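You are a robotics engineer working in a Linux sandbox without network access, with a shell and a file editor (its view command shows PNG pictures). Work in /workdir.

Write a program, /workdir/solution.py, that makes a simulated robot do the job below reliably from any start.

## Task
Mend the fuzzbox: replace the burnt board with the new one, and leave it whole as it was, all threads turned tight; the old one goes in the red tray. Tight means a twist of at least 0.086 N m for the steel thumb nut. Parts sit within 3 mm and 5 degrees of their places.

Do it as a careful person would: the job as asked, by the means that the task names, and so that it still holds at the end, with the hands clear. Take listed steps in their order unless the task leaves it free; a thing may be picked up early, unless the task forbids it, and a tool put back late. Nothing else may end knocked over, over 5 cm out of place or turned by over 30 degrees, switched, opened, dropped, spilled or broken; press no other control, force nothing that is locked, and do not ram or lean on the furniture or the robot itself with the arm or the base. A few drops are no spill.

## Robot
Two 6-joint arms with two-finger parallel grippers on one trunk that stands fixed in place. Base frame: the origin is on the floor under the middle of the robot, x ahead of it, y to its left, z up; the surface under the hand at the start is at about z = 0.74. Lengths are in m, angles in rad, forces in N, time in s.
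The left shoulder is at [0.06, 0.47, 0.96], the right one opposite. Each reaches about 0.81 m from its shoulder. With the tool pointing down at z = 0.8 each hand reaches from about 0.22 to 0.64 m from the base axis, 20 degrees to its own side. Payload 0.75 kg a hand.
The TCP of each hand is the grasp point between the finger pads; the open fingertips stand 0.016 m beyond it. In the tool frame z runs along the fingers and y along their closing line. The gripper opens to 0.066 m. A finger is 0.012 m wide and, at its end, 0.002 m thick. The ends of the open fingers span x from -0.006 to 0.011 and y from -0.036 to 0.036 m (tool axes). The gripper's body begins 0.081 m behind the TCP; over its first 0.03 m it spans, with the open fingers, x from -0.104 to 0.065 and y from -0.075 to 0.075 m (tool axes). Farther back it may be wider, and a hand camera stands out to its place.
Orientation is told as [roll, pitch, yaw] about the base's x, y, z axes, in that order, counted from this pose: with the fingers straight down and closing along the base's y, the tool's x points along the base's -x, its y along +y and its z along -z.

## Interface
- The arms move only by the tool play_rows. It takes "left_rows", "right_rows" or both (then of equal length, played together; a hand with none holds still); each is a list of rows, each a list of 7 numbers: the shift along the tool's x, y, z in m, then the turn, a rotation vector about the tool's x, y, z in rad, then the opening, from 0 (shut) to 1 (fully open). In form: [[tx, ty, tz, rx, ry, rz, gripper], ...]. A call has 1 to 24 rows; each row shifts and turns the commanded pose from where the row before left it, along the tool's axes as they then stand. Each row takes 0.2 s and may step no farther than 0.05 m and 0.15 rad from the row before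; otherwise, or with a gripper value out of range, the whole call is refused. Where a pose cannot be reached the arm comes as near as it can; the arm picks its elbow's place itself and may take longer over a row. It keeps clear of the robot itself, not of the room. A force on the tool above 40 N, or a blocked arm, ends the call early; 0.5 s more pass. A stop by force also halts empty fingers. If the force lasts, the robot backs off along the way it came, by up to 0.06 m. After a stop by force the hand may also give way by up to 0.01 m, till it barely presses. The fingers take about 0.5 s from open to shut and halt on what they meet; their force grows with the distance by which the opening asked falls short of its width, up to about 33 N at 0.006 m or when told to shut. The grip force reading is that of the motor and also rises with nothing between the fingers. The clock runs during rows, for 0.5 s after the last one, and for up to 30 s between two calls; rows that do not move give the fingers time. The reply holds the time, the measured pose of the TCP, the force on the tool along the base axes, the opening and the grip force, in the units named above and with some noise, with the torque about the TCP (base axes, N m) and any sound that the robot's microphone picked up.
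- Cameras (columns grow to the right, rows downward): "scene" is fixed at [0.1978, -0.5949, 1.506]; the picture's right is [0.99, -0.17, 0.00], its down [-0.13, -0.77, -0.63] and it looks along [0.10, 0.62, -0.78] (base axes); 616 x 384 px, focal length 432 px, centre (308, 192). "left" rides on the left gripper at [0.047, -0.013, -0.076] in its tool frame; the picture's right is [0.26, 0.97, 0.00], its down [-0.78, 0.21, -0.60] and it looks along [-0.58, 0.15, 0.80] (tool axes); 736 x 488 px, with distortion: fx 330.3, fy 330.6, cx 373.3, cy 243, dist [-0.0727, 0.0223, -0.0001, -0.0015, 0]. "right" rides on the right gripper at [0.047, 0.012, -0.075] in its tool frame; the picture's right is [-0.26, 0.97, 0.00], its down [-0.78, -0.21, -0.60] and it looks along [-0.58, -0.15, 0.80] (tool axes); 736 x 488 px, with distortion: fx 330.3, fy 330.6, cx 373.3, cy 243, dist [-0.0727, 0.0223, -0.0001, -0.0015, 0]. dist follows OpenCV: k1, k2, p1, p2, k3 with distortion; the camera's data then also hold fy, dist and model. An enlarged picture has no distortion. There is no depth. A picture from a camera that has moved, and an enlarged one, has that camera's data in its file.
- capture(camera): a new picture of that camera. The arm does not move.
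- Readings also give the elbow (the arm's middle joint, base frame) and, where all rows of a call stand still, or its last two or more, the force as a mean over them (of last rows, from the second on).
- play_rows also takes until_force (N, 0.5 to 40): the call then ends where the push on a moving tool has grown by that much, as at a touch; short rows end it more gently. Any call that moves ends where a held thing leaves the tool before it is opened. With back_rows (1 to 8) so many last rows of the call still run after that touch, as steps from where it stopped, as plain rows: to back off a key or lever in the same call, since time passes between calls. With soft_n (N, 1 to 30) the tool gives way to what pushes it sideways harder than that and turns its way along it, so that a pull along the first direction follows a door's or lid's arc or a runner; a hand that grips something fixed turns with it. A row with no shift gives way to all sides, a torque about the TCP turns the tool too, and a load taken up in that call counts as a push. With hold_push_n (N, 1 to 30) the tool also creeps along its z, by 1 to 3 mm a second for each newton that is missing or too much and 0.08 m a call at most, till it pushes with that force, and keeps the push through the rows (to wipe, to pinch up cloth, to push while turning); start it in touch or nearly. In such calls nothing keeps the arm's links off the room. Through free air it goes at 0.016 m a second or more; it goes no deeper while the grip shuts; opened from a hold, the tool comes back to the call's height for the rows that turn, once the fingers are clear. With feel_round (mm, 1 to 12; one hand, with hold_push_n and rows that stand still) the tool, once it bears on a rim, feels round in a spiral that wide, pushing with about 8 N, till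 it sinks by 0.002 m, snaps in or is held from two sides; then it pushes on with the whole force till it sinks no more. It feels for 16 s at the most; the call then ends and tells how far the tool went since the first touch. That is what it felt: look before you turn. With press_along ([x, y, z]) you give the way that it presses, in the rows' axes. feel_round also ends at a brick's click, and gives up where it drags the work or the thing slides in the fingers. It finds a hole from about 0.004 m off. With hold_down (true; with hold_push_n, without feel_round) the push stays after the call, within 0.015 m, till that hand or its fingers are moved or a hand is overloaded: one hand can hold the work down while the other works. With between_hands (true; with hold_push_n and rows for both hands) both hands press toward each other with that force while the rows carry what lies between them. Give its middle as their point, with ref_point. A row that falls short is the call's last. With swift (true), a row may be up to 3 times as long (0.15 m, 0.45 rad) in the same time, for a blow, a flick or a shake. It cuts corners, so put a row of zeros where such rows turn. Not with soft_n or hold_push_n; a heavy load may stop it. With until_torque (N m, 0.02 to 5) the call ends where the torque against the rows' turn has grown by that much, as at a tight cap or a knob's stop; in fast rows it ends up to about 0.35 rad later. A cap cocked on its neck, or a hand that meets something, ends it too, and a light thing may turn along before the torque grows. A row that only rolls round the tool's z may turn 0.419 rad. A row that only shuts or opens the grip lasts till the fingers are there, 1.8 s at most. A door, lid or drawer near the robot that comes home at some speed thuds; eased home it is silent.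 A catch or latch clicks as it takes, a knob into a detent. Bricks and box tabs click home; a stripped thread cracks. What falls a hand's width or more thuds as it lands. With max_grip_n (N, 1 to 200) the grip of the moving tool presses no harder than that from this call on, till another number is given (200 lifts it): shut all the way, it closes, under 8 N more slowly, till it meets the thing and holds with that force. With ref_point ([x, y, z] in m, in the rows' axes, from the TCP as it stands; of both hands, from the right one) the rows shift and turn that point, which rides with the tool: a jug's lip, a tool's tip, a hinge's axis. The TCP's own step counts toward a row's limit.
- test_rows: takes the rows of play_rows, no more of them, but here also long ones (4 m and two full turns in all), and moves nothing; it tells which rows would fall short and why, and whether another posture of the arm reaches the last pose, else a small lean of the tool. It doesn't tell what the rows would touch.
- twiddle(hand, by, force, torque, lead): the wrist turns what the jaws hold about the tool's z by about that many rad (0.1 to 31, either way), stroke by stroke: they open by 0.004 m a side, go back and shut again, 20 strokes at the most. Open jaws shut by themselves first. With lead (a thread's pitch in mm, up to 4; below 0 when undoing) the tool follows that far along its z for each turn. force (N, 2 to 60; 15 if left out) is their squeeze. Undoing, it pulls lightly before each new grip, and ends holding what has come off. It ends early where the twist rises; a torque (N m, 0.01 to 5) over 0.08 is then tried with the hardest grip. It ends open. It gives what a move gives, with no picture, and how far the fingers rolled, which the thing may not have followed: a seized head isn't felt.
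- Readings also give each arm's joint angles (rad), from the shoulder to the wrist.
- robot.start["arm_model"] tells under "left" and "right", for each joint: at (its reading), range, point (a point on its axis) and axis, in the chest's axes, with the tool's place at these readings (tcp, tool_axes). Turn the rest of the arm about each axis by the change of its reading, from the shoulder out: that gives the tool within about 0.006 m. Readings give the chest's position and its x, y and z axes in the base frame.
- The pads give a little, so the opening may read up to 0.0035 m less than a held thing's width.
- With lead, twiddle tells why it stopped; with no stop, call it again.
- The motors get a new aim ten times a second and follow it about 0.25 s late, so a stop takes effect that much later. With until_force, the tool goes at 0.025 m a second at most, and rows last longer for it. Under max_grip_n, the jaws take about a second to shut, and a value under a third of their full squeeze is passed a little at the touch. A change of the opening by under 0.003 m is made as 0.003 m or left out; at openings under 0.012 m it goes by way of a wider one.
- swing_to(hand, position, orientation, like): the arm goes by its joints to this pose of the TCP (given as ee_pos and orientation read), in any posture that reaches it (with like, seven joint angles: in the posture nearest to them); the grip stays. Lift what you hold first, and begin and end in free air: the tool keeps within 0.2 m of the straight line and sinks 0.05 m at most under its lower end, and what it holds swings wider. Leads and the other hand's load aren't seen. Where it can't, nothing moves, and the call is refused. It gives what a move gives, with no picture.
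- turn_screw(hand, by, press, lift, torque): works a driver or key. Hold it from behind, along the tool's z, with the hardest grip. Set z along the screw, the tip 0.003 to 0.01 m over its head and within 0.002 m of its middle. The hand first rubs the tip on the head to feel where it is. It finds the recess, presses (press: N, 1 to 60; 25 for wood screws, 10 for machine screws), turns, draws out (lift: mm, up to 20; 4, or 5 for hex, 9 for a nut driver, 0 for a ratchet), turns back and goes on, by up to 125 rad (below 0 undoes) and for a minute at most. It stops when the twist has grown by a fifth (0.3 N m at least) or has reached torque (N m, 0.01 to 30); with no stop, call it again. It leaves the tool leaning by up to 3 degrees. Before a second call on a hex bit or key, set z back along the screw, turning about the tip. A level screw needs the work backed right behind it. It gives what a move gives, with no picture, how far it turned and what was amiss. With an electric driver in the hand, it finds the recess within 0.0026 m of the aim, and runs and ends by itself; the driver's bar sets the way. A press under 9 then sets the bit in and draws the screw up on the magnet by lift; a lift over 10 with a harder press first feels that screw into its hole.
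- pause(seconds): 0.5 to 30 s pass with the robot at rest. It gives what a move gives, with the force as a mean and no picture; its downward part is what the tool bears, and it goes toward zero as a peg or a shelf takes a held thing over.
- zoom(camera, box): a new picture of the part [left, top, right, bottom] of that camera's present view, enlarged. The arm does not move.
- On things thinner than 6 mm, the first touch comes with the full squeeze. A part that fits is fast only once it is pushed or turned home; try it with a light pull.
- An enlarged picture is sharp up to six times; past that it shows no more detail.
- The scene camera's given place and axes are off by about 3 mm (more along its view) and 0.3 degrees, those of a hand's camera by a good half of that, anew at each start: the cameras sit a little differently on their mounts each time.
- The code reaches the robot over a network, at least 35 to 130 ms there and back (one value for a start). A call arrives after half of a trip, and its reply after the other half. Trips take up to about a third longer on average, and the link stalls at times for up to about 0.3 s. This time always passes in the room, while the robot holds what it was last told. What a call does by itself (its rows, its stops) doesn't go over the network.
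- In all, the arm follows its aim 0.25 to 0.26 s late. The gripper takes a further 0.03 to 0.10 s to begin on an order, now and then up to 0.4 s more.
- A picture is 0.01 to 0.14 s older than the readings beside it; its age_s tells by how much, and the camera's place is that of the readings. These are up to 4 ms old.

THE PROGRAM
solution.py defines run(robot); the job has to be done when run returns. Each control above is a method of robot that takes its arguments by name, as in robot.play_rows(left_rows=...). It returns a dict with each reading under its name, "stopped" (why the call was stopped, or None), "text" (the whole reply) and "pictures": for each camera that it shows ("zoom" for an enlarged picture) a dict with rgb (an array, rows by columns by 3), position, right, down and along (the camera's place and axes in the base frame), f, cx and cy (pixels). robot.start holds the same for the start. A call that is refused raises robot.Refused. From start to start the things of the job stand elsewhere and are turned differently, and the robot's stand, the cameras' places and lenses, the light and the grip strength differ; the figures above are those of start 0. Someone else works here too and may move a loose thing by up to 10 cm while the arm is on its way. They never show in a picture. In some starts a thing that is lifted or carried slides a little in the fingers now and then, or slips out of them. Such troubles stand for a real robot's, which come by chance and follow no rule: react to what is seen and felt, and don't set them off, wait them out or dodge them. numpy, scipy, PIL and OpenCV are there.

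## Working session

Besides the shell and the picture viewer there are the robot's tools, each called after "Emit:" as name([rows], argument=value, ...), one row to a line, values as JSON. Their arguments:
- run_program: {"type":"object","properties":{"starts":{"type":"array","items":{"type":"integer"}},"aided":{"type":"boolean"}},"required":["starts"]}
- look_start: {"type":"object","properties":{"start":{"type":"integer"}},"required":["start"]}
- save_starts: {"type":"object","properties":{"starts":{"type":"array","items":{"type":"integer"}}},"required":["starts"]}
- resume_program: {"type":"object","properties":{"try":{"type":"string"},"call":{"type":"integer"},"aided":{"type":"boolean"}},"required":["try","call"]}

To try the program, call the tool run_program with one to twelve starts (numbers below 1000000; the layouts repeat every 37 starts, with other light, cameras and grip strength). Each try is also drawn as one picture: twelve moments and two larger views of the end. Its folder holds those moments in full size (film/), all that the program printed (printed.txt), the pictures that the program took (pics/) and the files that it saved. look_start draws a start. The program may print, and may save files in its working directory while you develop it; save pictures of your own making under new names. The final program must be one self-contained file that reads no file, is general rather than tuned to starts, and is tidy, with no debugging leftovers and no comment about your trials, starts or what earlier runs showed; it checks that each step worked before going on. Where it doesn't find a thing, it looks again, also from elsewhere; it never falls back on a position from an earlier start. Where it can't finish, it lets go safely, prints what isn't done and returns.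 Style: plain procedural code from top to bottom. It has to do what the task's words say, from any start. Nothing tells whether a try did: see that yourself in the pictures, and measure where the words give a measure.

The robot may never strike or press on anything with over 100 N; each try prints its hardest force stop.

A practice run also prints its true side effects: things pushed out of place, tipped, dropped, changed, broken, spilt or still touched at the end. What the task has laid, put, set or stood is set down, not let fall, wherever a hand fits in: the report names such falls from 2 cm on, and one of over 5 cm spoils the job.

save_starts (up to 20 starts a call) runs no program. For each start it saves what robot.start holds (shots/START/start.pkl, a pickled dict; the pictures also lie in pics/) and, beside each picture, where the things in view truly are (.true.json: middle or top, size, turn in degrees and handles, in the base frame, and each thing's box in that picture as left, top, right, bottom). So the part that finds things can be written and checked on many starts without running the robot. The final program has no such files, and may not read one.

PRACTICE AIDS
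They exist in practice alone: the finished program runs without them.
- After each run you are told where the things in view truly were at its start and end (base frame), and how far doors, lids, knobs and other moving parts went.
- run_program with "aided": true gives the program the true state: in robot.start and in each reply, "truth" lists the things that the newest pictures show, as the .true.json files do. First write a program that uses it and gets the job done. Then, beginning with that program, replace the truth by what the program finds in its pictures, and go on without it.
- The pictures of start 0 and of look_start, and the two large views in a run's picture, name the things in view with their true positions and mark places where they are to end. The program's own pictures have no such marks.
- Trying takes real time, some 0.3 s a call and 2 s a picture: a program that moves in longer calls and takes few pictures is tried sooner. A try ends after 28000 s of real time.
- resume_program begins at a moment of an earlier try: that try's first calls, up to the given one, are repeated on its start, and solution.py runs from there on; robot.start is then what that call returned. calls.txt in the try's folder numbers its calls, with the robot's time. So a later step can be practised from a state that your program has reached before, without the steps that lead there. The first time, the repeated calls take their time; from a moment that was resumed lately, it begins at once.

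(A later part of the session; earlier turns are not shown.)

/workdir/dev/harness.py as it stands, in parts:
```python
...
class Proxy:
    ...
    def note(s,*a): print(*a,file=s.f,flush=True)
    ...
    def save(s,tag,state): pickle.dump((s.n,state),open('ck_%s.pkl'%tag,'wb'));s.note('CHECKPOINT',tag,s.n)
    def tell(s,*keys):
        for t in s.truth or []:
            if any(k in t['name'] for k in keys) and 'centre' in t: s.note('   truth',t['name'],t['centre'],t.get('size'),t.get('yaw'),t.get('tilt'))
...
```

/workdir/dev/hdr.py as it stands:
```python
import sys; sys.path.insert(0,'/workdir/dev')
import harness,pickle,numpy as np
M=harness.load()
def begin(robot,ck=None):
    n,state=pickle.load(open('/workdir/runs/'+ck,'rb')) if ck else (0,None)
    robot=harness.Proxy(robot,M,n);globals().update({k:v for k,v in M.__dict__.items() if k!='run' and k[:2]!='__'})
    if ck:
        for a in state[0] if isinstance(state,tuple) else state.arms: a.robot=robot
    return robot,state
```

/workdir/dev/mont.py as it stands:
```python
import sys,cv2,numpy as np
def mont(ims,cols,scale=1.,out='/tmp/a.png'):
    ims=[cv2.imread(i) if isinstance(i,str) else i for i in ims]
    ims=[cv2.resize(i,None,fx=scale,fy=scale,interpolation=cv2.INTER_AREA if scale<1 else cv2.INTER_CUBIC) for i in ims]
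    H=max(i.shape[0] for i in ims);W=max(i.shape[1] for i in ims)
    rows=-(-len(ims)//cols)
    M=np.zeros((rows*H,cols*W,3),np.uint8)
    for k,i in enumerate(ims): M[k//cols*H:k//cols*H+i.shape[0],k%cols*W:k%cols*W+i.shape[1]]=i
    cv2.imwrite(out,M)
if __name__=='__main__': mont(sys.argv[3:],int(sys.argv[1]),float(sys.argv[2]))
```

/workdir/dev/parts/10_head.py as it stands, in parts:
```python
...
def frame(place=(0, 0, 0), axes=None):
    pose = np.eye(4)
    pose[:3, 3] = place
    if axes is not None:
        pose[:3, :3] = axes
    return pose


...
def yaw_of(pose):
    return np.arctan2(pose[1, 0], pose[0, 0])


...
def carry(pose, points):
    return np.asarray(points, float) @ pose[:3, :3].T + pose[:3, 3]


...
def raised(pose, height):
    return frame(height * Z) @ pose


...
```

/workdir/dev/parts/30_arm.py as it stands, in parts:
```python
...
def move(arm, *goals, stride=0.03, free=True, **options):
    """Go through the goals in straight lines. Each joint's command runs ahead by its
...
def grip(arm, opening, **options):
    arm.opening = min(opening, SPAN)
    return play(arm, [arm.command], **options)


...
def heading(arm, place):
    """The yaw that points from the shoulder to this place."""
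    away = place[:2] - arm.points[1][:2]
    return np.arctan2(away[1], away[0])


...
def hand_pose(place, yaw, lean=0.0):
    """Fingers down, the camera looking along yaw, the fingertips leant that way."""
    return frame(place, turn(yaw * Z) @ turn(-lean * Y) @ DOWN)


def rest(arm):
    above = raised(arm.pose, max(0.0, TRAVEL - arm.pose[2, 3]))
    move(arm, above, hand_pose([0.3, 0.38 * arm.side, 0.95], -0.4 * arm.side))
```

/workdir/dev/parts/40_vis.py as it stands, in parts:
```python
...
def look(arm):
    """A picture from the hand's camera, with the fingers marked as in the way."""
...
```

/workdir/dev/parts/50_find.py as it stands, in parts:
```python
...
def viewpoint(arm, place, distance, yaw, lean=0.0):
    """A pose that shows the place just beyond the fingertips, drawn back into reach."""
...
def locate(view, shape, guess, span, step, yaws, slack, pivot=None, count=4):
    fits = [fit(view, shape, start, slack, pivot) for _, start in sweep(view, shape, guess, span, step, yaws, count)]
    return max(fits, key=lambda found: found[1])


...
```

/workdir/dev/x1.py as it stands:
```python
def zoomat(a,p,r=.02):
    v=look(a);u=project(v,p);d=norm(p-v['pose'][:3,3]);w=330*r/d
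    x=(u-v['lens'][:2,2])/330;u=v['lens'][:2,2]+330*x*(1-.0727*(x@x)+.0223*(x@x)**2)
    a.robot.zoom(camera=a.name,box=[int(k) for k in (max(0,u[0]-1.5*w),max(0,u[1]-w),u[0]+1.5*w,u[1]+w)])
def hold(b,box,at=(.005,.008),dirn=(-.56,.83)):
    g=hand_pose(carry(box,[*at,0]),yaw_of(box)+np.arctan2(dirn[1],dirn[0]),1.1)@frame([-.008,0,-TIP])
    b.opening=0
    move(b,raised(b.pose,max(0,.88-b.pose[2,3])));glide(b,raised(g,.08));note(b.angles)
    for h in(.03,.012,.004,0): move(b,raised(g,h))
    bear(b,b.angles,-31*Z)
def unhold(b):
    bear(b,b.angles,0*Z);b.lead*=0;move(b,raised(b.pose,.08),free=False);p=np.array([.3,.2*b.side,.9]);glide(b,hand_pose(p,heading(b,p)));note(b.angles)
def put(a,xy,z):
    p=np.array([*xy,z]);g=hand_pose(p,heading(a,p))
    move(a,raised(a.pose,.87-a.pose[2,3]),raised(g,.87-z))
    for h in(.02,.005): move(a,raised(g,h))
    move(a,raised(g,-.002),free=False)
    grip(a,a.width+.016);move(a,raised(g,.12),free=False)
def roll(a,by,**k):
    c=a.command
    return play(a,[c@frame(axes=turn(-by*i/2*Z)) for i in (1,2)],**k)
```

Emit:
resume_program(try="016_start8", call=172, aided=true)

```text
start 8: the program ran to its end; ended at 337 s after 85 calls; force stops 0; side effects: fuzz cover is still touched; fuzz nut1 is still touched; picture: runs/019_start8/film.png
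truly, at the start (base frame, m): fuzzbox case middle [0.41, 0.042, 0.769], turned -94.0 degrees; fuzzbox cover middle [0.41, 0.042, 0.793], turned -94.0 degrees; new board middle [0.49, 0.33, 0.756], turned -61.0 degrees; steel thumb nut middle [0.4, 0.1, 0.789], turned -94.0 degrees; steel thumb nut middle [0.391, -0.014, 0.789], turned -94.0 degrees; cream pedal knob middle [0.449, 0.063, 0.793], turned -94.0 degrees; cream pedal knob middle [0.446, 0.015, 0.793], turned -94.0 degrees; red tray top [0.503, -0.265, 0.744], turned -81.0 degrees; blue spares tray middle [0.49, 0.33, 0.746], turned -61.0 degrees; red tray middle [0.503, -0.265, 0.752], turned -81.0 degrees; fuzzbox leaflet middle [0.721, 0.031, 0.873], turned -99.0 degrees
truly, at the end (base frame, m): fuzzbox case middle [0.408, 0.038, 0.769], turned -98.0 degrees; fuzzbox cover middle [0.408, 0.038, 0.793], turned -98.0 degrees; new board middle [0.49, 0.33, 0.756], turned -61.0 degrees; steel thumb nut middle [0.366, 0.202, 0.746], turned 24.0 degrees; steel thumb nut middle [0.386, -0.017, 0.789], turned -116.0 degrees; cream pedal knob middle [0.313, 0.133, 0.748], turned -123.0 degrees; cream pedal knob middle [0.332, -0.132, 0.748], turned -104.0 degrees; red tray top [0.503, -0.265, 0.744], turned -81.0 degrees; blue spares tray middle [0.49, 0.33, 0.746], turned -61.0 degrees; red tray middle [0.503, -0.265, 0.752], turned -81.0 degrees; fuzzbox leaflet middle [0.721, 0.031, 0.873], turned -99.0 degrees; red patch lead middle [0.742, 0.38, 0.748]
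```

```bash
cd /workdir; R=$(ls -d runs/* | tail -1); grep -v capture $R/log.txt
```

```text
173 240s rest r [ 306.3 -376.7  954.8] F [ 0  1 -5] Tz -0.12 w 66.0/0
174 241s hold l [367.7  68.8 877.4] F [ 0  1 -5] Tz 0.05 w 0.0/26
175 246s glide l [408.7  45.5 877.9] F [ 5 -6 -5] Tz -0.06 w 0.0/26
[ 0.9574  0.4644  2.0101  0.4593 -0.4796 -0.4625]
176 247s hold l [405.5  45.9 830.5] F [-2  4  4] Tz -0.01 w 0.0/26
177 248s hold l [406.   44.5 814.1] F [-3  6  4] Tz 0.01 w 0.0/26
178 250s hold l [405.7  45.2 804.8] F [-3  5  4] Tz -0.01 w 0.0/26
179 250s hold l [405.1  44.  801.7] F [-3  6  5] Tz -0.08 w 0.0/26
180 253s bear l [404.7  44.4 801. ] F [ 2 -1 26] Tz 0.08 w 0.0/26
181 257s run r [443.8   6.2 868.4] F [-10 -11   0] Tz -0.11 w 33.9/0
182 258s run r [445.2   8.2 829.1] F [0 1 3] Tz 0.09 w 33.9/0
183 259s run r [443.8   8.6 812.8] F [ 1 -1  2] Tz 0.09 w 33.9/0
184 260s run r [443.6   9.9 807. ] F [2 2 3] Tz 0.1 w 33.9/0
185 261s grip r [444.3   9.3 806.2] F [-2 -4  4] Tz 0.15 w 18.0/34
186 263s bear r [444.3   9.2 806.2] F [ -9 -10  -7] Tz -0.05 w 18.0/33
187 263s bear r [444.2   9.2 806.3] F [-10 -12 -12] Tz -0.02 w 18.0/33 heard: pop
188 264s bear r [445.3  10.  809.7] F [ 5  7 -5] Tz -0.06 w 17.4/33
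F 10
189 267s run r [444.3   8.6 824.2] F [ 2  3 -5] Tz 0.07 w 17.4/33
   truth fuzzbox case [0.408, 0.038, 0.769] [0.151, 0.12, 0.058] -98.0 0
   truth cream pedal knob [0.313, 0.133, 0.748] [0.02, 0.02, 0.016] -123.0 0
   truth cream pedal knob [0.442, 0.008, 0.811] [0.02, 0.02, 0.016] -104.0 0
191 270s put r [ 337.4 -129.4  873.8] F [ 6  9 -2] Tz -0.12 w 17.4/34
192 271s put r [ 337.2 -129.8  780. ] F [ 0 -1  3] Tz 0.13 w 17.4/33
193 272s put r [ 335.5 -129.2  765.6] F [0 1 3] Tz -0.02 w 17.4/33
194 273s put r [ 336.  -128.5  762.5] F [ 0  0 12] Tz 0.04 w 17.4/33
195 275s grip r [ 335.8 -128.4  762.5] F [0 1 0] Tz -0.02 w 33.3/0
196 277s put r [ 335.4 -129.7  880.9] F [ 0  0 -5] Tz -0.01 w 33.3/0
197 280s bear l [404.4  44.7 802.4] F [0 2 1] Tz -0.07 w 0.0/26
198 281s unhold l [405.   45.9 882.3] F [ 4 -5 -6] Tz 0.03 w 0.0/26
199 285s glide l [299.9 196.5 893.9] F [ 0  0 -5] Tz -0.05 w 0.0/26
[ 0.8509  0.1476  1.9638 -0.0011  1.013  -0.1634]
200 287s run r [371.1   3.6 869.8] F [ -9 -15   0] Tz 0.11 w 33.3/0
  locate run sup 0.93 at [402.9  36.2 783.5] d [ 0.2  0.7  0.1 -0.1 -0.   0. ]
202 291s rest r [ 307.9 -376.2  956.1] F [6 4 0] Tz -0.11 w 33.3/0
203 292s hold l [301.2 196.  896.7] F [ 7 -6 -1] Tz 0.04 w 0.0/26
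204 297s glide l [417.4  82.6 885.7] F [ 1 -2  3] Tz 0.1 w 0.0/26
[ 0.6167  0.4458  2.0116 -1.0981 -0.6606  0.5013]
205 298s hold l [415.8  86.7 825.9] F [-5  4  4] Tz 0.02 w 0.0/26
206 300s hold l [418.4  86.8 811.6] F [-5  3  5] Tz 0.03 w 0.0/26
207 301s hold l [417.6  87.1 802.4] F [-5  3  4] Tz -0.01 w 0.0/26
208 302s hold l [416.8  86.  801. ] F [-5  2  5] Tz 0.09 w 0.0/26
209 304s bear l [417.4  85.9 800.4] F [ 4 -2 26] Tz -0.22 w 0.0/26
210 308s run r [385.4 -19.6 869.6] F [-10 -14  -1] Tz -0.09 w 33.3/0
211 309s run r [386.1 -17.1 828.9] F [1 0 3] Tz 0.0 w 33.3/0
212 310s run r [387.1 -17.1 812.6] F [2 2 3] Tz 0.06 w 33.3/0
213 311s run r [386.7 -17.1 805.5] F [1 2 3] Tz 0.12 w 33.3/0
214 312s grip r [387.  -17.6 804.1] F [6 9 8] Tz 0.07 w 19.5/33
215 314s grip r [387.4 -17.9 804.2] F [1 0 0] Tz 0.04 w 29.7/0
216 315s roll r [386.3 -18.1 801.9] F [0 2 2] Tz -0.11 w 29.7/0
217 316s grip r [386.7 -18.3 801.8] F [-1 -1  3] Tz -0.12 w 20.7/33
CHECKPOINT tight 217
218 317s roll r [386.8 -18.3 801.8] F [5 9 5] Tz 0.16 w 20.7/33
T -0.4992354469586171 [(-98.0, 0.769), (24.0, 0.746), (-98.0, 0.789)]
220 318s roll r [386.8 -18.3 801.8] F [6 8 4] Tz 0.25 w 20.7/33
T -0.4943267387353619 [(-98.0, 0.769), (24.0, 0.746), (-98.0, 0.789)]
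222 319s roll r [386.7 -18.3 801.8] F [-3 -4  2] Tz 0.22 w 20.7/33
T -0.4902688731941676 [(-98.0, 0.769), (24.0, 0.746), (-98.0, 0.789)]
224 320s roll r [386.7 -18.3 801.8] F [-3 -4  3] Tz 0.23 w 20.7/33
T -0.4798932600544487 [(-98.0, 0.769), (24.0, 0.746), (-99.0, 0.789)]
226 321s roll r [386.7 -18.4 801.8] F [-2 -3  3] Tz 0.3 w 20.7/33
T -0.4393033220433676 [(-98.0, 0.769), (24.0, 0.746), (-101.0, 0.789)]
228 322s roll r [386.5 -18.6 801.8] F [-6 -9  1] Tz 0.26 w 20.7/33
T -0.397644085147883 [(-98.0, 0.769), (24.0, 0.746), (-101.0, 0.789)]
230 323s roll r [386.3 -18.7 801.9] F [-3 -3  2] Tz 0.2 w 20.7/33
T -0.35270020212955355 [(-98.0, 0.769), (24.0, 0.746), (-101.0, 0.789)]
232 324s roll r [386.4 -18.4 801.8] F [2 2 4] Tz 0.27 w 20.7/33
T -0.3204856878629737 [(-98.0, 0.769), (24.0, 0.746), (-101.0, 0.789)]
234 325s roll r [386.2 -18.4 801.8] F [-7 -8  2] Tz 0.02 w 20.4/33
T -0.26845739647040856 [(-98.0, 0.769), (24.0, 0.746), (-101.0, 0.789)]
236 326s roll r [386.  -18.7 801.7] F [-4 -3  3] Tz 0.05 w 20.1/33
T -0.2278358385656902 [(-98.0, 0.769), (24.0, 0.746), (-101.0, 0.789)]
238 327s roll r [385.9 -18.8 801.6] F [5 7 6] Tz 0.14 w 19.8/33
T -0.1896975115941736 [(-98.0, 0.769), (24.0, 0.746), (-101.0, 0.789)]
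240 328s roll r [385.9 -18.8 801.4] F [6 7 6] Tz 0.18 w 19.5/33
T -0.14899160054534405 [(-98.0, 0.769), (24.0, 0.746), (-101.0, 0.789)]
242 330s roll r [385.8 -18.7 801.4] F [-3 -3  3] Tz 0.13 w 19.5/33
T -0.11210012450341515 [(-98.0, 0.769), (24.0, 0.746), (-101.0, 0.789)]
244 331s roll r [386.  -18.5 801.4] F [-3 -4  3] Tz 0.19 w 19.2/33
T -0.07302970694227608 [(-98.0, 0.769), (24.0, 0.746), (-101.0, 0.789)]
246 332s roll r [385.6 -19.  801.3] F [0 0 3] Tz 0.33 w 19.2/33
T 0.02582422993933967 [(-98.0, 0.769), (24.0, 0.746), (-104.0, 0.789)]
248 333s roll r [385.7 -18.8 801.3] F [-2 -3  4] Tz 0.44 w 19.5/33
T 0.11485763585174134 [(-98.0, 0.769), (24.0, 0.746), (-108.0, 0.789)]
250 334s roll r [385.5 -18.8 801.3] F [1 1 6] Tz 0.51 w 19.5/33
T 0.21855484969451724 [(-98.0, 0.769), (24.0, 0.746), (-112.0, 0.789)]
252 335s roll r [385.1 -19.  801.3] F [-7 -7  2] Tz 0.44 w 19.8/33
T 0.3201072568523237 [(-98.0, 0.769), (24.0, 0.746), (-114.0, 0.789)]
254 336s roll r [384.7 -19.  801.1] F [6 9 6] Tz 0.52 w 20.1/33
T 0.4138889744903812 [(-98.0, 0.769), (24.0, 0.746), (-115.0, 0.789)]
256 337s roll r [383.8 -19.  801.2] F [-3 -5  3] Tz 0.28 w 20.1/33
T 0.5237260255208834 [(-98.0, 0.769), (24.0, 0.746), (-116.0, 0.789)]
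```

```bash
cd /workdir; cat dev/hdr.py dev/x1.py > solution.py; cat >> solution.py <<'E'
def run(robot):
    robot,(arms,box,g)=begin(robot,'019_start8/ck_tight.pkl')
    a,b=arms;unhold(a);a.opening=SPAN;move(a,viewpoint(a,box[:3,3],.25,heading(a,box[:3,3]),.5))
    for k in range(8):
        roll(b,-.01 if k<2 else -.05)
        look(a);note('T',b.angles[5],[(t['yaw'],t['centre'][2]) for t in robot.truth if 'nut' in t['name'] or 'case' in t['name']])
    for k in range(8):
        grip(b,.03);roll(b,b.angles[5]-2.75);grip(b,0);roll(b,5.5)
    roll(b,-.1);p0=b.pose
    for h in(.01,.022): move(b,raised(p0,h),stride=.002,free=False);look(a);robot.tell('case','nut')
    roll(b,-2.6);put(b,(.39,-.15),TABLE+TIP+.001);rest(b)
    move(a,viewpoint(a,box[:3,3],.1,heading(a,box[:3,3])))
    box=locate(look(a),COVER,box,.024,.003,np.arange(-5,6)*.07,[.01,.01,.001,.005,.005,.05])[0]
    robot.save('bare',(arms,box))
    p=carry(box,[*SWITCH,.005+TIP]);g=hand_pose(p,yaw_of(box)+np.pi/2)@frame(-.002*X);a.opening=.03
    for h in(.06,.025,.008,0): move(a,raised(g,h))
    grip(a,0);look(a);p0=a.pose
    move(b,viewpoint(b,box[:3,3],.2,heading(b,box[:3,3]),.6));grip(b,SPAN)
    for h in(.008,.022,.04): move(a,raised(p0,h),stride=.002,free=False);look(a);look(b);robot.tell('case','cover')
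    robot.save('lifted',(arms,box,p0))
    put(a,(.33,.34),TABLE+TIP+.008);rest(a)
    for d,yaw,lean in((.09,0,-.4),(.09,1.57,-.2),(.06,.8,0)):
        move(b,viewpoint(b,box[:3,3]-.0*Z,d,yaw,lean));zoomat(b,box[:3,3]-.025*Z,.075)
    robot.tell('case','cover','board')
    robot.save('open',(arms,box))
E
```

```text
(no output)
```

Emit:
resume_program(try="019_start8", call=217, aided=true)

```text
start 8: the program ran to its end; ended at 471 s after 100 calls; force stops 0; side effects: none; picture: runs/020_start8/film.png
truly, at the start (base frame, m): fuzzbox case middle [0.41, 0.042, 0.769], turned -94.0 degrees; fuzzbox cover middle [0.41, 0.042, 0.793], turned -94.0 degrees; new board middle [0.49, 0.33, 0.756], turned -61.0 degrees; steel thumb nut middle [0.4, 0.1, 0.789], turned -94.0 degrees; steel thumb nut middle [0.391, -0.014, 0.789], turned -94.0 degrees; cream pedal knob middle [0.449, 0.063, 0.793], turned -94.0 degrees; cream pedal knob middle [0.446, 0.015, 0.793], turned -94.0 degrees; red tray top [0.503, -0.265, 0.744], turned -81.0 degrees; blue spares tray middle [0.49, 0.33, 0.746], turned -61.0 degrees; red tray middle [0.503, -0.265, 0.752], turned -81.0 degrees; fuzzbox leaflet middle [0.721, 0.031, 0.873], turned -99.0 degrees
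truly, at the end (base frame, m): fuzzbox case middle [0.407, 0.036, 0.769], turned -98.0 degrees; fuzzbox cover middle [0.364, 0.332, 0.761], turned -112.0 degrees; new board middle [0.49, 0.33, 0.756], turned -61.0 degrees; steel thumb nut middle [0.366, 0.202, 0.746], turned 24.0 degrees; steel thumb nut middle [0.397, -0.149, 0.746], turned 64.0 degrees; cream pedal knob middle [0.313, 0.133, 0.748], turned -123.0 degrees; burnt board middle [0.387, 0.039, 0.759], turned -98.0 degrees; blue spares tray middle [0.49, 0.33, 0.746], turned -61.0 degrees; red tray middle [0.503, -0.265, 0.752], turned -81.0 degrees; fuzzbox leaflet middle [0.721, 0.031, 0.873], turned -99.0 degrees
```

```bash
cd /workdir; R=$(ls -d runs/* | tail -1); grep -v capture $R/log.txt; ls $R/pics | grep png | tr '\n' ' '; python3 dev/mont.py 2 1 $R/pics/*zoom.png $(ls $R/pics/*left.png | tail -2) $(ls $R/pics/*right.png | head -2 | tail -1)
```

```text
218 319s bear l [418.2  86.8 801.3] F [0 1 1] Tz 0.04 w 0.0/26
219 320s unhold l [417.   86.6 881.4] F [ 5 -5 -6] Tz -0.05 w 0.0/26
220 325s glide l [304.5 201.4 894.6] F [ 0  1 -5] Tz 0.06 w 0.0/26
[ 0.8398  0.148   1.9606 -0.0168  1.0215 -0.1431]
221 327s run l [252.9 176.5 925.3] F [ 5 -6 -1] Tz 0.03 w 66.0/0
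222 328s roll r [386.3 -18.3 802.2] F [ -7 -11   2] Tz 0.05 w 20.7/33
T -0.4996960478996741 [(-98.0, 0.769), (24.0, 0.746), (-98.0, 0.789)]
224 330s roll r [386.3 -18.3 802.2] F [ -8 -10   2] Tz 0.19 w 20.7/33
T -0.49728516686719204 [(-98.0, 0.769), (24.0, 0.746), (-98.0, 0.789)]
226 330s roll r [386.3 -18.2 802.2] F [-7 -9  1] Tz 0.28 w 20.7/32
T -0.4452641573221772 [(-98.0, 0.769), (24.0, 0.746), (-101.0, 0.789)]
228 332s roll r [386.3 -18.2 802.1] F [-1 -1  4] Tz 0.26 w 20.7/33
T -0.3957523702171745 [(-98.0, 0.769), (24.0, 0.746), (-104.0, 0.789)]
230 333s roll r [386.2 -18.3 802.2] F [-6 -8  3] Tz 0.29 w 20.7/33
T -0.34861860246327203 [(-98.0, 0.769), (24.0, 0.746), (-106.0, 0.789)]
232 334s roll r [386.1 -18.4 802.1] F [ -8 -11   3] Tz 0.31 w 20.7/33
T -0.2990161284308565 [(-98.0, 0.769), (24.0, 0.746), (-107.0, 0.789)]
234 335s roll r [386.3 -18.1 802. ] F [-1  0  1] Tz 0.25 w 20.7/33
T -0.25234662312209327 [(-98.0, 0.769), (24.0, 0.746), (-108.0, 0.789)]
236 336s roll r [385.9 -18.6 801.9] F [3 4 8] Tz 0.13 w 20.4/32
T -0.19349690090373467 [(-98.0, 0.769), (24.0, 0.746), (-108.0, 0.789)]
238 338s grip r [385.1 -19.5 801.9] F [-4 -5  1] Tz 0.0 w 30.6/0
239 340s roll r [385.3 -18.4 800.9] F [1 4 3] Tz 0.11 w 30.3/0
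240 341s grip r [385.7 -18.6 801. ] F [0 0 2] Tz 0.03 w 20.7/33
241 344s roll r [384.7 -19.3 801.3] F [-1  0  5] Tz -0.12 w 19.2/33
242 346s grip r [383.9 -20.1 801.5] F [-4 -6  0] Tz 0.01 w 30.3/0
243 349s roll r [386.4 -18.1 800.7] F [-1 -2  2] Tz 0.09 w 30.3/0
244 350s grip r [386.1 -19.  800.9] F [-4 -3  1] Tz 0.16 w 19.2/33
245 354s roll r [386.1 -19.  801.3] F [-4 -4  2] Tz -0.1 w 19.2/33
246 355s grip r [385.7 -19.6 801.4] F [-3 -6  0] Tz -0.04 w 30.3/0
247 358s roll r [386.5 -17.9 800.8] F [1 2 3] Tz 0.08 w 30.3/0
248 359s grip r [386.4 -18.4 800.8] F [-3 -4  2] Tz 0.12 w 19.5/33
249 363s roll r [386.4 -18.6 801.2] F [0 0 3] Tz -0.1 w 19.2/33
250 364s grip r [386.7 -19.  800.7] F [2 2 2] Tz 0.0 w 30.3/0
251 367s roll r [386.4 -18.3 800.8] F [1 3 3] Tz 0.1 w 30.3/0
252 368s grip r [386.3 -18.8 800.8] F [ -7 -10   1] Tz 0.07 w 19.2/34
253 372s roll r [386.6 -19.1 801.2] F [0 1 1] Tz -0.08 w 19.2/33
254 373s grip r [386.5 -19.7 801.1] F [-3 -5 -1] Tz 0.04 w 30.3/0
255 376s roll r [386.5 -18.8 800.8] F [-3 -4  2] Tz 0.14 w 30.3/0
256 377s grip r [386.5 -19.2 800.8] F [4 7 5] Tz 0.1 w 19.5/33
257 381s roll r [386.3 -19.1 801.3] F [-4 -4  3] Tz -0.13 w 19.2/33
258 382s grip r [385.6 -20.1 801.5] F [-4 -5  0] Tz 0.03 w 30.3/0
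259 385s roll r [386.6 -19.4 800.8] F [-4 -5  1] Tz 0.12 w 30.3/0
260 386s grip r [386.7 -19.4 800.8] F [5 7 4] Tz 0.14 w 19.2/32
261 390s roll r [386.6 -19.4 801.2] F [-3 -3  3] Tz -0.16 w 19.2/33
262 391s grip r [385.8 -19.9 801.5] F [-4 -6 -1] Tz 0.01 w 30.3/0
263 394s roll r [387.4 -19.  800.5] F [0 0 3] Tz 0.07 w 30.3/0
264 396s grip r [386.9 -19.4 800.6] F [-3 -4  2] Tz 0.06 w 19.2/33
265 399s roll r [386.8 -19.4 801.2] F [-1  0  4] Tz -0.1 w 19.2/33
266 400s grip r [387.2 -19.9 801.3] F [2 0 1] Tz 0.0 w 30.3/0
267 404s roll r [386.8 -18.  800.7] F [0 2 3] Tz 0.15 w 30.3/0
268 405s grip r [386.8 -18.5 800.7] F [-3 -4  1] Tz 0.1 w 19.2/33
269 408s roll r [388.1 -19.5 800.9] F [-2 -2  2] Tz -0.11 w 19.2/34
270 409s roll r [387.8 -19.7 800.9] F [-5 -6  1] Tz 0.13 w 19.2/33
271 411s run r [387.7 -19.6 806.2] F [ 1  2 -6] Tz 0.05 w 19.2/33
   truth fuzzbox case [0.408, 0.036, 0.769] [0.151, 0.12, 0.058] -97.0 0
   truth steel thumb nut [0.366, 0.202, 0.746] [0.022, 0.022, 0.013] 24.0 0
   truth steel thumb nut [0.386, -0.019, 0.8] [0.022, 0.022, 0.013] -134.0 1
273 414s run r [386.5 -21.4 818.7] F [ 0  0 -5] Tz 0.0 w 19.2/33
   truth fuzzbox case [0.408, 0.036, 0.769] [0.151, 0.12, 0.058] -97.0 0
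   truth steel thumb nut [0.366, 0.202, 0.746] [0.022, 0.022, 0.013] 24.0 0
   truth steel thumb nut [0.385, -0.021, 0.812] [0.022, 0.022, 0.013] -134.0 1
275 416s roll r [388.1 -21.3 822.6] F [ 5  5 -3] Tz 0.1 w 19.2/32
276 418s put r [ 396.7 -148.5  872.3] F [ 8  8 -2] Tz 0.03 w 19.2/33
277 420s put r [ 395.7 -150.1  777.9] F [0 0 2] Tz 0.01 w 19.2/33
278 421s put r [ 395.6 -150.2  762.3] F [-7 -6  3] Tz 0.03 w 19.2/33
279 422s put r [ 396.4 -150.1  757. ] F [-6 -6  5] Tz 0.08 w 19.2/34
280 423s grip r [ 396.6 -150.1  757.1] F [0 0 1] Tz 0.03 w 35.4/0
281 425s put r [ 395.9 -149.7  879.5] F [ 0 -1 -5] Tz -0.03 w 35.4/0
282 428s rest r [ 307.8 -376.6  957.3] F [6 4 1] Tz -0.1 w 35.4/0
283 430s run l [365.   64.7 862.8] F [-8  9 -1] Tz 0.07 w 66.0/0
  locate run sup 0.94 at [402.5  33.6 783.7] d [-0.4 -2.6  0.2  0.2  0.1  0.4]
CHECKPOINT bare 284
285 433s run l [378.7  36.1 859.1] F [-6 12  0] Tz -0.07 w 30.0/0
286 434s run l [378.9  34.3 826.1] F [0 2 2] Tz 0.08 w 30.0/0
287 435s run l [379.2  33.4 811.1] F [ 2 -1  3] Tz 0.09 w 30.0/0
288 436s run l [378.2  34.5 802.9] F [ 1 -2  2] Tz -0.07 w 30.0/0
289 437s grip l [378.3  34.6 802.7] F [ 2 -1  5] Tz -0.05 w 12.0/33
291 440s run r [ 290.8 -102.7  872.6] F [-3 -6  3] Tz 0.01 w 35.4/0
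292 442s grip r [ 290.1 -101.5  872.8] F [-2  0  0] Tz -0.05 w 66.0/0
293 443s run l [376.6  36.1 805.6] F [ 3 -4 -8] Tz -0.07 w 12.0/34
   truth fuzzbox case [0.407, 0.036, 0.769] [0.151, 0.12, 0.058] -97.0 0
   truth fuzzbox cover [0.407, 0.037, 0.796] [0.145, 0.12, 0.026] -97.0 0
296 446s run l [377.2  35.3 819.8] F [ 5 -5 -6] Tz -0.04 w 12.0/33
   truth fuzzbox case [0.407, 0.036, 0.769] [0.151, 0.12, 0.058] -98.0 0
   truth fuzzbox cover [0.408, 0.035, 0.81] [0.145, 0.12, 0.026] -98.0 1
299 449s run l [375.9  36.8 837.1] F [ 1  0 -7] Tz -0.06 w 12.0/33
   truth fuzzbox case [0.407, 0.036, 0.769] [0.151, 0.12, 0.058] -98.0 0
   truth fuzzbox cover [0.406, 0.037, 0.827] [0.145, 0.12, 0.026] -98.0 1
CHECKPOINT lifted 301
302 453s put l [335.9 338.4 871.2] F [ 6 -5 -3] Tz 0.03 w 12.0/33
303 455s put l [335.  339.9 782.7] F [ 0 -2  2] Tz -0.01 w 12.0/32
304 456s put l [335.  338.5 768.1] F [0 2 4] Tz -0.08 w 12.0/33
305 457s put l [335.  338.8 766. ] F [-7  3 21] Tz 0.01 w 12.0/33
306 458s grip l [333.9 337.2 762.8] F [-1  0 11] Tz 0.03 w 27.9/0
307 459s put l [334.1 339.6 885.3] F [-2 -1 -5] Tz 0.04 w 27.9/0
308 461s rest l [301.9 380.5 951. ] F [ 2 -2 -4] Tz -0.04 w 27.9/0
309 464s run r [381.8  16.2 870.3] F [-12 -14  -1] Tz 0.06 w 66.0/0
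311 zoom right
312 468s run r [389.4  -4.7 866.3] F [12 18 -1] Tz -0.12 w 66.0/0
314 zoom right
315 471s run r [382.5  15.3 838.2] F [2 2 3] Tz 0.16 w 66.0/0
317 zoom right
   truth fuzzbox case [0.407, 0.036, 0.769] [0.151, 0.12, 0.058] -98.0 0
   truth fuzzbox cover [0.364, 0.332, 0.761] [0.145, 0.12, 0.026] -112.0 5
   truth new board [0.49, 0.33, 0.756] [0.076, 0.046, 0.024] -61.0 0
   truth burnt board [0.387, 0.039, 0.759] [0.076, 0.046, 0.024] -98.0 0
CHECKPOINT open 317
267_left.png 269_left.png 272_left.png 274_left.png 276_left.png 278_left.png 280_left.png 282_left.png 321_left.png 323_left.png 333_left.png 340_left.png 344_left.png 345_right.png 347_left.png 348_right.png 350_left.png 351_right.png 361_right.png 362_zoom.png 364_right.png 365_zoom.png 367_right.png 368_zoom.png 
```

View /tmp/a.png

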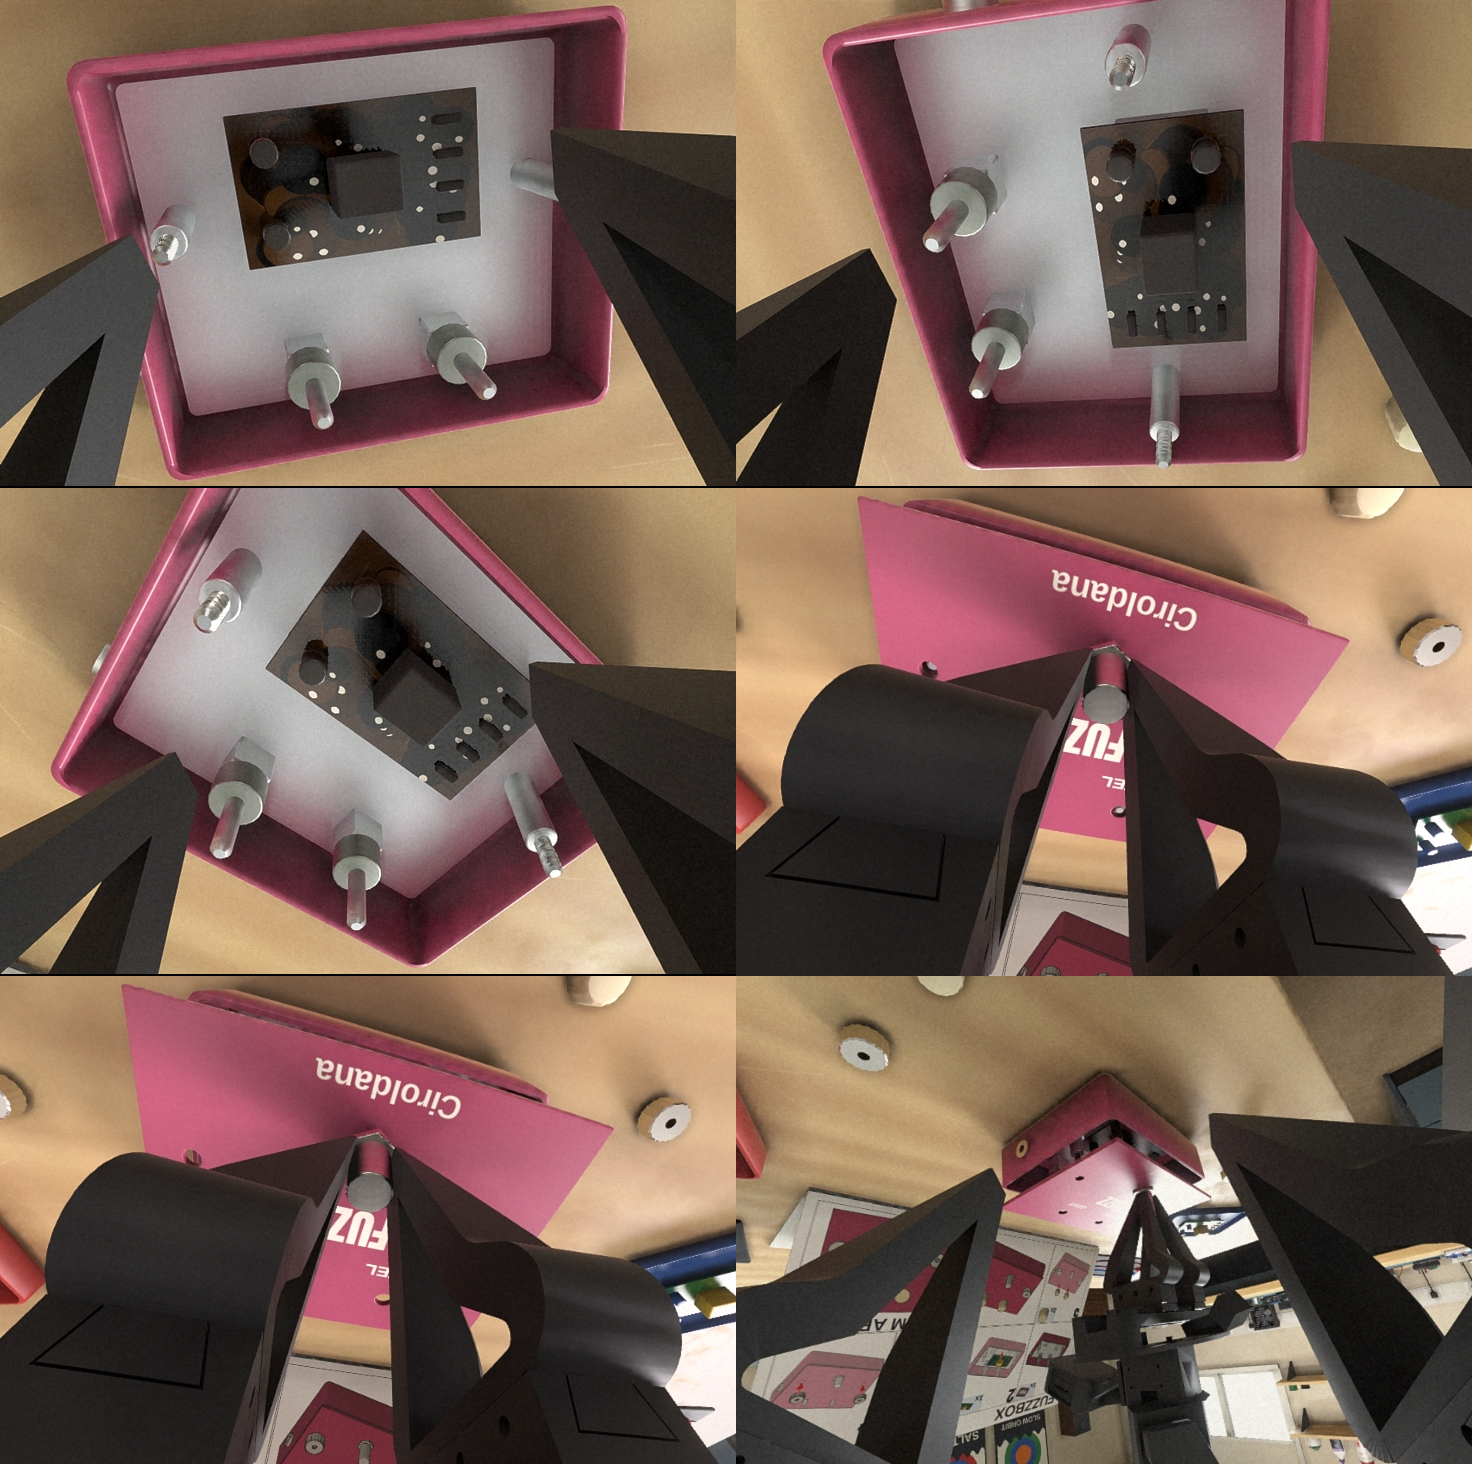

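```bash
cd /workdir; cat dev/hdr.py dev/x1.py > solution.py; cat >> solution.py <<'E'
def tour(b,p,z=0,r=.075):
    b.opening=SPAN
    for k,(d,sw,lean) in enumerate(((.09,-.9,-.3),(.08,.7,-.1),(.06,0,.4),(.1,1.9,0),(.08,-2,0))):
        move(b,viewpoint(b,p,d,heading(b,p)+sw,lean))
        zoomat(b,p+z*Z,r) if k in(0,2) else look(b)
def run(robot):
    robot,(arms,box,p0)=begin(robot,'020_start8/ck_lifted.pkl')
    a,b=arms
    put(a,(.28,.47),TABLE+TIP+.008);tour(a,np.array([.49,.33,.76]),0,.06);robot.tell('cover');rest(a)
    tour(b,box[:3,3],-.025)
    p=carry(box,[0,-.02,0]);p[2]=.759+TIP;g=hand_pose(p,yaw_of(box)+np.pi/2)@frame(-.002*X);b.opening=.032
    for h in(.07,.025,.008,0): move(b,raised(g,h))
    grip(b,0);look(b);p0=b.pose
    robot.save('board',(arms,box,p0))
    for h in(.004,.008,.012,.02,.035,.07): move(b,raised(p0,h),stride=.003,free=False);look(b);robot.tell('case','burnt')
    put(b,(.5,-.265),.744+.012+TIP);tour(b,np.array([.5,-.265,.765]),0,.06);robot.tell('case','burnt')
    move(b,raised(b.pose,.05));tour(b,box[:3,3],-.025)
    robot.save('empty',(arms,box))
E
```

```text
(no output)
```

Emit:
resume_program(try="020_start8", call=301, aided=true)

```text
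start 8: the program crashed; ended at 520 s after 58 calls; force stops 0; side effects: none; picture: runs/021_start8/film.png
truly, at the start (base frame, m): fuzzbox case middle [0.41, 0.042, 0.769], turned -94.0 degrees; fuzzbox cover middle [0.41, 0.042, 0.793], turned -94.0 degrees; new board middle [0.49, 0.33, 0.756], turned -61.0 degrees; steel thumb nut middle [0.4, 0.1, 0.789], turned -94.0 degrees; steel thumb nut middle [0.391, -0.014, 0.789], turned -94.0 degrees; cream pedal knob middle [0.449, 0.063, 0.793], turned -94.0 degrees; cream pedal knob middle [0.446, 0.015, 0.793], turned -94.0 degrees; red tray top [0.503, -0.265, 0.744], turned -81.0 degrees; blue spares tray middle [0.49, 0.33, 0.746], turned -61.0 degrees; red tray middle [0.503, -0.265, 0.752], turned -81.0 degrees; fuzzbox leaflet middle [0.721, 0.031, 0.873], turned -99.0 degrees
truly, at the end (base frame, m): fuzzbox case middle [0.407, 0.037, 0.769], turned -98.0 degrees; fuzzbox cover middle [0.313, 0.471, 0.753], turned -90.0 degrees; new board middle [0.49, 0.33, 0.756], turned -61.0 degrees; steel thumb nut middle [0.366, 0.202, 0.746], turned 24.0 degrees; steel thumb nut middle [0.397, -0.149, 0.746], turned 66.0 degrees; cream pedal knob middle [0.313, 0.133, 0.748], turned -123.0 degrees; cream pedal knob middle [0.332, -0.132, 0.748], turned -104.0 degrees; burnt board middle [0.387, 0.039, 0.759], turned -98.0 degrees; red tray top [0.503, -0.265, 0.744], turned -81.0 degrees; blue spares tray middle [0.49, 0.33, 0.746], turned -61.0 degrees; red patch lead middle [0.742, 0.38, 0.748]; red plug middle [0.721, 0.486, 0.751], turned 0.0 degrees; fuzzbox leaflet middle [0.721, 0.031, 0.873], turned -99.0 degrees; grey cable mat middle [0.78, 0.405, 0.742], turned -90.0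 degrees; red plug middle [0.761, 0.486, 0.751], turned 0.0 degrees; red tray middle [0.503, -0.265, 0.752], turned -81.0 degrees
Traceback (most recent call last):
  File "solution.py", line 46, in run
    put(b,(.5,-.265),.744+.012+TIP);tour(b,np.array([.5,-.265,.765]),0,.06);robot.tell('case','burnt')
                                    ~~~~^^^^^^^^^^^^^^^^^^^^^^^^^^^^^^^^^^^
  File "solution.py", line 35, in tour
    zoomat(b,p+z*Z,r) if k in(0,2) else look(b)
    ~~~~~~^^^^^^^^^^^
  File "solution.py", line 13, in zoomat
    a.robot.zoom(camera=a.name,box=[int(k) for k in (max(0,u[0]-1.5*w),max(0,u[1]-w),u[0]+1.5*w,u[1]+w)])
    ~~~~~~~~~~~~^^^^^^^^^^^^^^^^^^^^^^^^^^^^^^^^^^^^^^^^^^^^^^^^^^^^^^^^^^^^^^^^^^^^^^^^^^^^^^^^^^^^^^^^^
  File "/workdir/dev/harness.py", line 33, in call
    try: r=getattr(s.r,name)(**k)
           ~~~~~~~~~~~~~~~~~^^^^^
Refused: 836 is not a number from 0 to 736
```

```bash
cd /workdir; R=$(ls -d runs/* | tail -1); grep -v -e capture -e tour -e zoom $R/log.txt; ls $R/views | tr '\n' ' '; Z=($R/pics/*zoom.png); python3 dev/mont.py 2 1 ${Z[0]} ${Z[1]} ${Z[5]} $(ls $R/pics/*right.png | sed -n 10p) ${Z[6]} ${Z[7]}
```

```text
302 454s put l [287.9 471.2 872.9] F [ 6  0 -3] Tz 0.14 w 12.0/33
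303 456s put l [284.8 472.1 782.8] F [ 1 -1  1] Tz 0.09 w 12.0/33
304 457s put l [284.4 471.2 767.1] F [1 2 2] Tz -0.01 w 12.0/33
305 458s put l [285.  470.7 763.5] F [-2  1 18] Tz 0.03 w 12.0/33
306 459s grip l [283.9 470.7 760.5] F [1 1 3] Tz 0.01 w 27.9/0
307 461s put l [283.2 471.4 885.5] F [ 0  2 -5] Tz -0.07 w 27.9/0
   truth fuzzbox cover [0.313, 0.471, 0.753] [0.145, 0.12, 0.026] -90.0 0
320 481s rest l [509.7 333.2 877.7] F [ 1  2 -5] Tz -1.97 w 66.0/0 left hand out of reach, approached as far as the arm can: row 3 (row 3: joint 6 at its end (1 is at the shoulder); short by 0.009 m and 0.087 rad)
333 500s run r [410.8  24.3 859.3] F [-1 -1 -3] Tz 0.0 w 32.1/0 right hand out of reach, approached as far as the arm can: row 1 (row 1: joint 6 at its end (1 is at the shoulder); short by 0.003 m and 0.087 rad)
334 501s run r [409.4  26.1 859.7] F [ 8  9 -2] Tz -0.13 w 32.1/0 right hand out of reach, approached as far as the arm can: row 1 (row 1: joint 6 at its end (1 is at the shoulder); short by 0.003 m and 0.087 rad)
335 502s run r [409.7  26.6 859.7] F [11 16 -1] Tz -0.16 w 32.1/0 right hand out of reach, approached as far as the arm can: row 1 (row 1: joint 6 at its end (1 is at the shoulder); short by 0.004 m and 0.087 rad)
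336 502s run r [409.1  27.1 859.7] F [12 15 -2] Tz -0.09 w 32.1/0 right hand out of reach, approached as far as the arm can: row 1 (row 1: joint 6 at its end (1 is at the shoulder); short by 0.004 m and 0.087 rad)
337 503s grip r [408.8  27.3 859.8] F [ 8 10  0] Tz -0.06 w 0.0/26
CHECKPOINT board 338
339 505s run r [407.2  25.2 863.7] F [ 0  0 -4] Tz -0.05 w 0.0/26
   truth fuzzbox case [0.407, 0.037, 0.769] [0.151, 0.12, 0.058] -98.0 0
   truth burnt board [0.387, 0.039, 0.759] [0.076, 0.046, 0.024] -98.0 0
341 506s run r [407.1  25.5 867.5] F [ 1  3 -4] Tz -0.08 w 0.0/26
   truth fuzzbox case [0.407, 0.037, 0.769] [0.151, 0.12, 0.058] -98.0 0
   truth burnt board [0.387, 0.039, 0.759] [0.076, 0.046, 0.024] -98.0 0
343 507s run r [406.9  25.  870.3] F [-3 -5 -4] Tz -0.08 w 0.0/26
   truth fuzzbox case [0.407, 0.037, 0.769] [0.151, 0.12, 0.058] -98.0 0
   truth burnt board [0.387, 0.039, 0.759] [0.076, 0.046, 0.024] -98.0 0
345 508s run r [407.2  24.2 878.8] F [-4 -4 -4] Tz 0.01 w 0.0/26
   truth fuzzbox case [0.407, 0.037, 0.769] [0.151, 0.12, 0.058] -98.0 0
   truth burnt board [0.387, 0.039, 0.759] [0.076, 0.046, 0.024] -98.0 0
347 510s run r [407.9  24.7 896.4] F [-2 -1 -4] Tz 0.0 w 0.0/26
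   truth fuzzbox case [0.407, 0.037, 0.769] [0.151, 0.12, 0.058] -98.0 0
   truth burnt board [0.387, 0.039, 0.759] [0.076, 0.046, 0.024] -98.0 0
349 513s run r [408.5  24.9 932.8] F [ -6 -10  -5] Tz -0.06 w 0.0/25
   truth fuzzbox case [0.407, 0.037, 0.769] [0.151, 0.12, 0.058] -98.0 0
   truth burnt board [0.387, 0.039, 0.759] [0.076, 0.046, 0.024] -98.0 0
351 515s put r [406.4  20.9 869.9] F [10 16  0] Tz -0.1 w 0.0/25 right hand out of reach, approached as far as the arm can: row 4 (row 4: joint 6 at its end (1 is at the shoulder); short by 0.014 m and 0.087 rad)
352 515s put r [407.   18.4 867.9] F [10 15 -2] Tz -0.01 w 0.0/26 right hand out of reach, approached as far as the arm can: row 1 (row 1: joint 6 at its end (1 is at the shoulder); short by 0.01 m and 0.087 rad)
353 516s put r [407.4  16.9 869.9] F [10 14  0] Tz -0.11 w 0.0/25 right hand out of reach, approached as far as the arm can: row 1 (row 1: joint 6 at its end (1 is at the shoulder); short by 0.015 m and 0.087 rad)
354 517s put r [407.3  16.7 870.1] F [ 8 10 -2] Tz -0.12 w 0.0/26 right hand out of reach, approached as far as the arm can: row 1 (row 1: joint 6 at its end (1 is at the shoulder); short by 0.014 m and 0.087 rad)
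355 518s grip r [408.4  15.7 871.1] F [12 15 -1] Tz -0.04 w 15.9/0
356 519s put r [408.2  15.8 873.1] F [10 16 -2] Tz -0.02 w 15.9/0 right hand out of reach, approached as far as the arm can: row 1 (row 1: joint 6 at its end (1 is at the shoulder); short by 0.018 m and 0.105 rad)
309.pkl 312.pkl 314.pkl 317.pkl 319.pkl 322.pkl 325.pkl 327.pkl 330.pkl 332.pkl 338.pkl 340.pkl 342.pkl 344.pkl 346.pkl 348.pkl 350.pkl 358.pkl 
```

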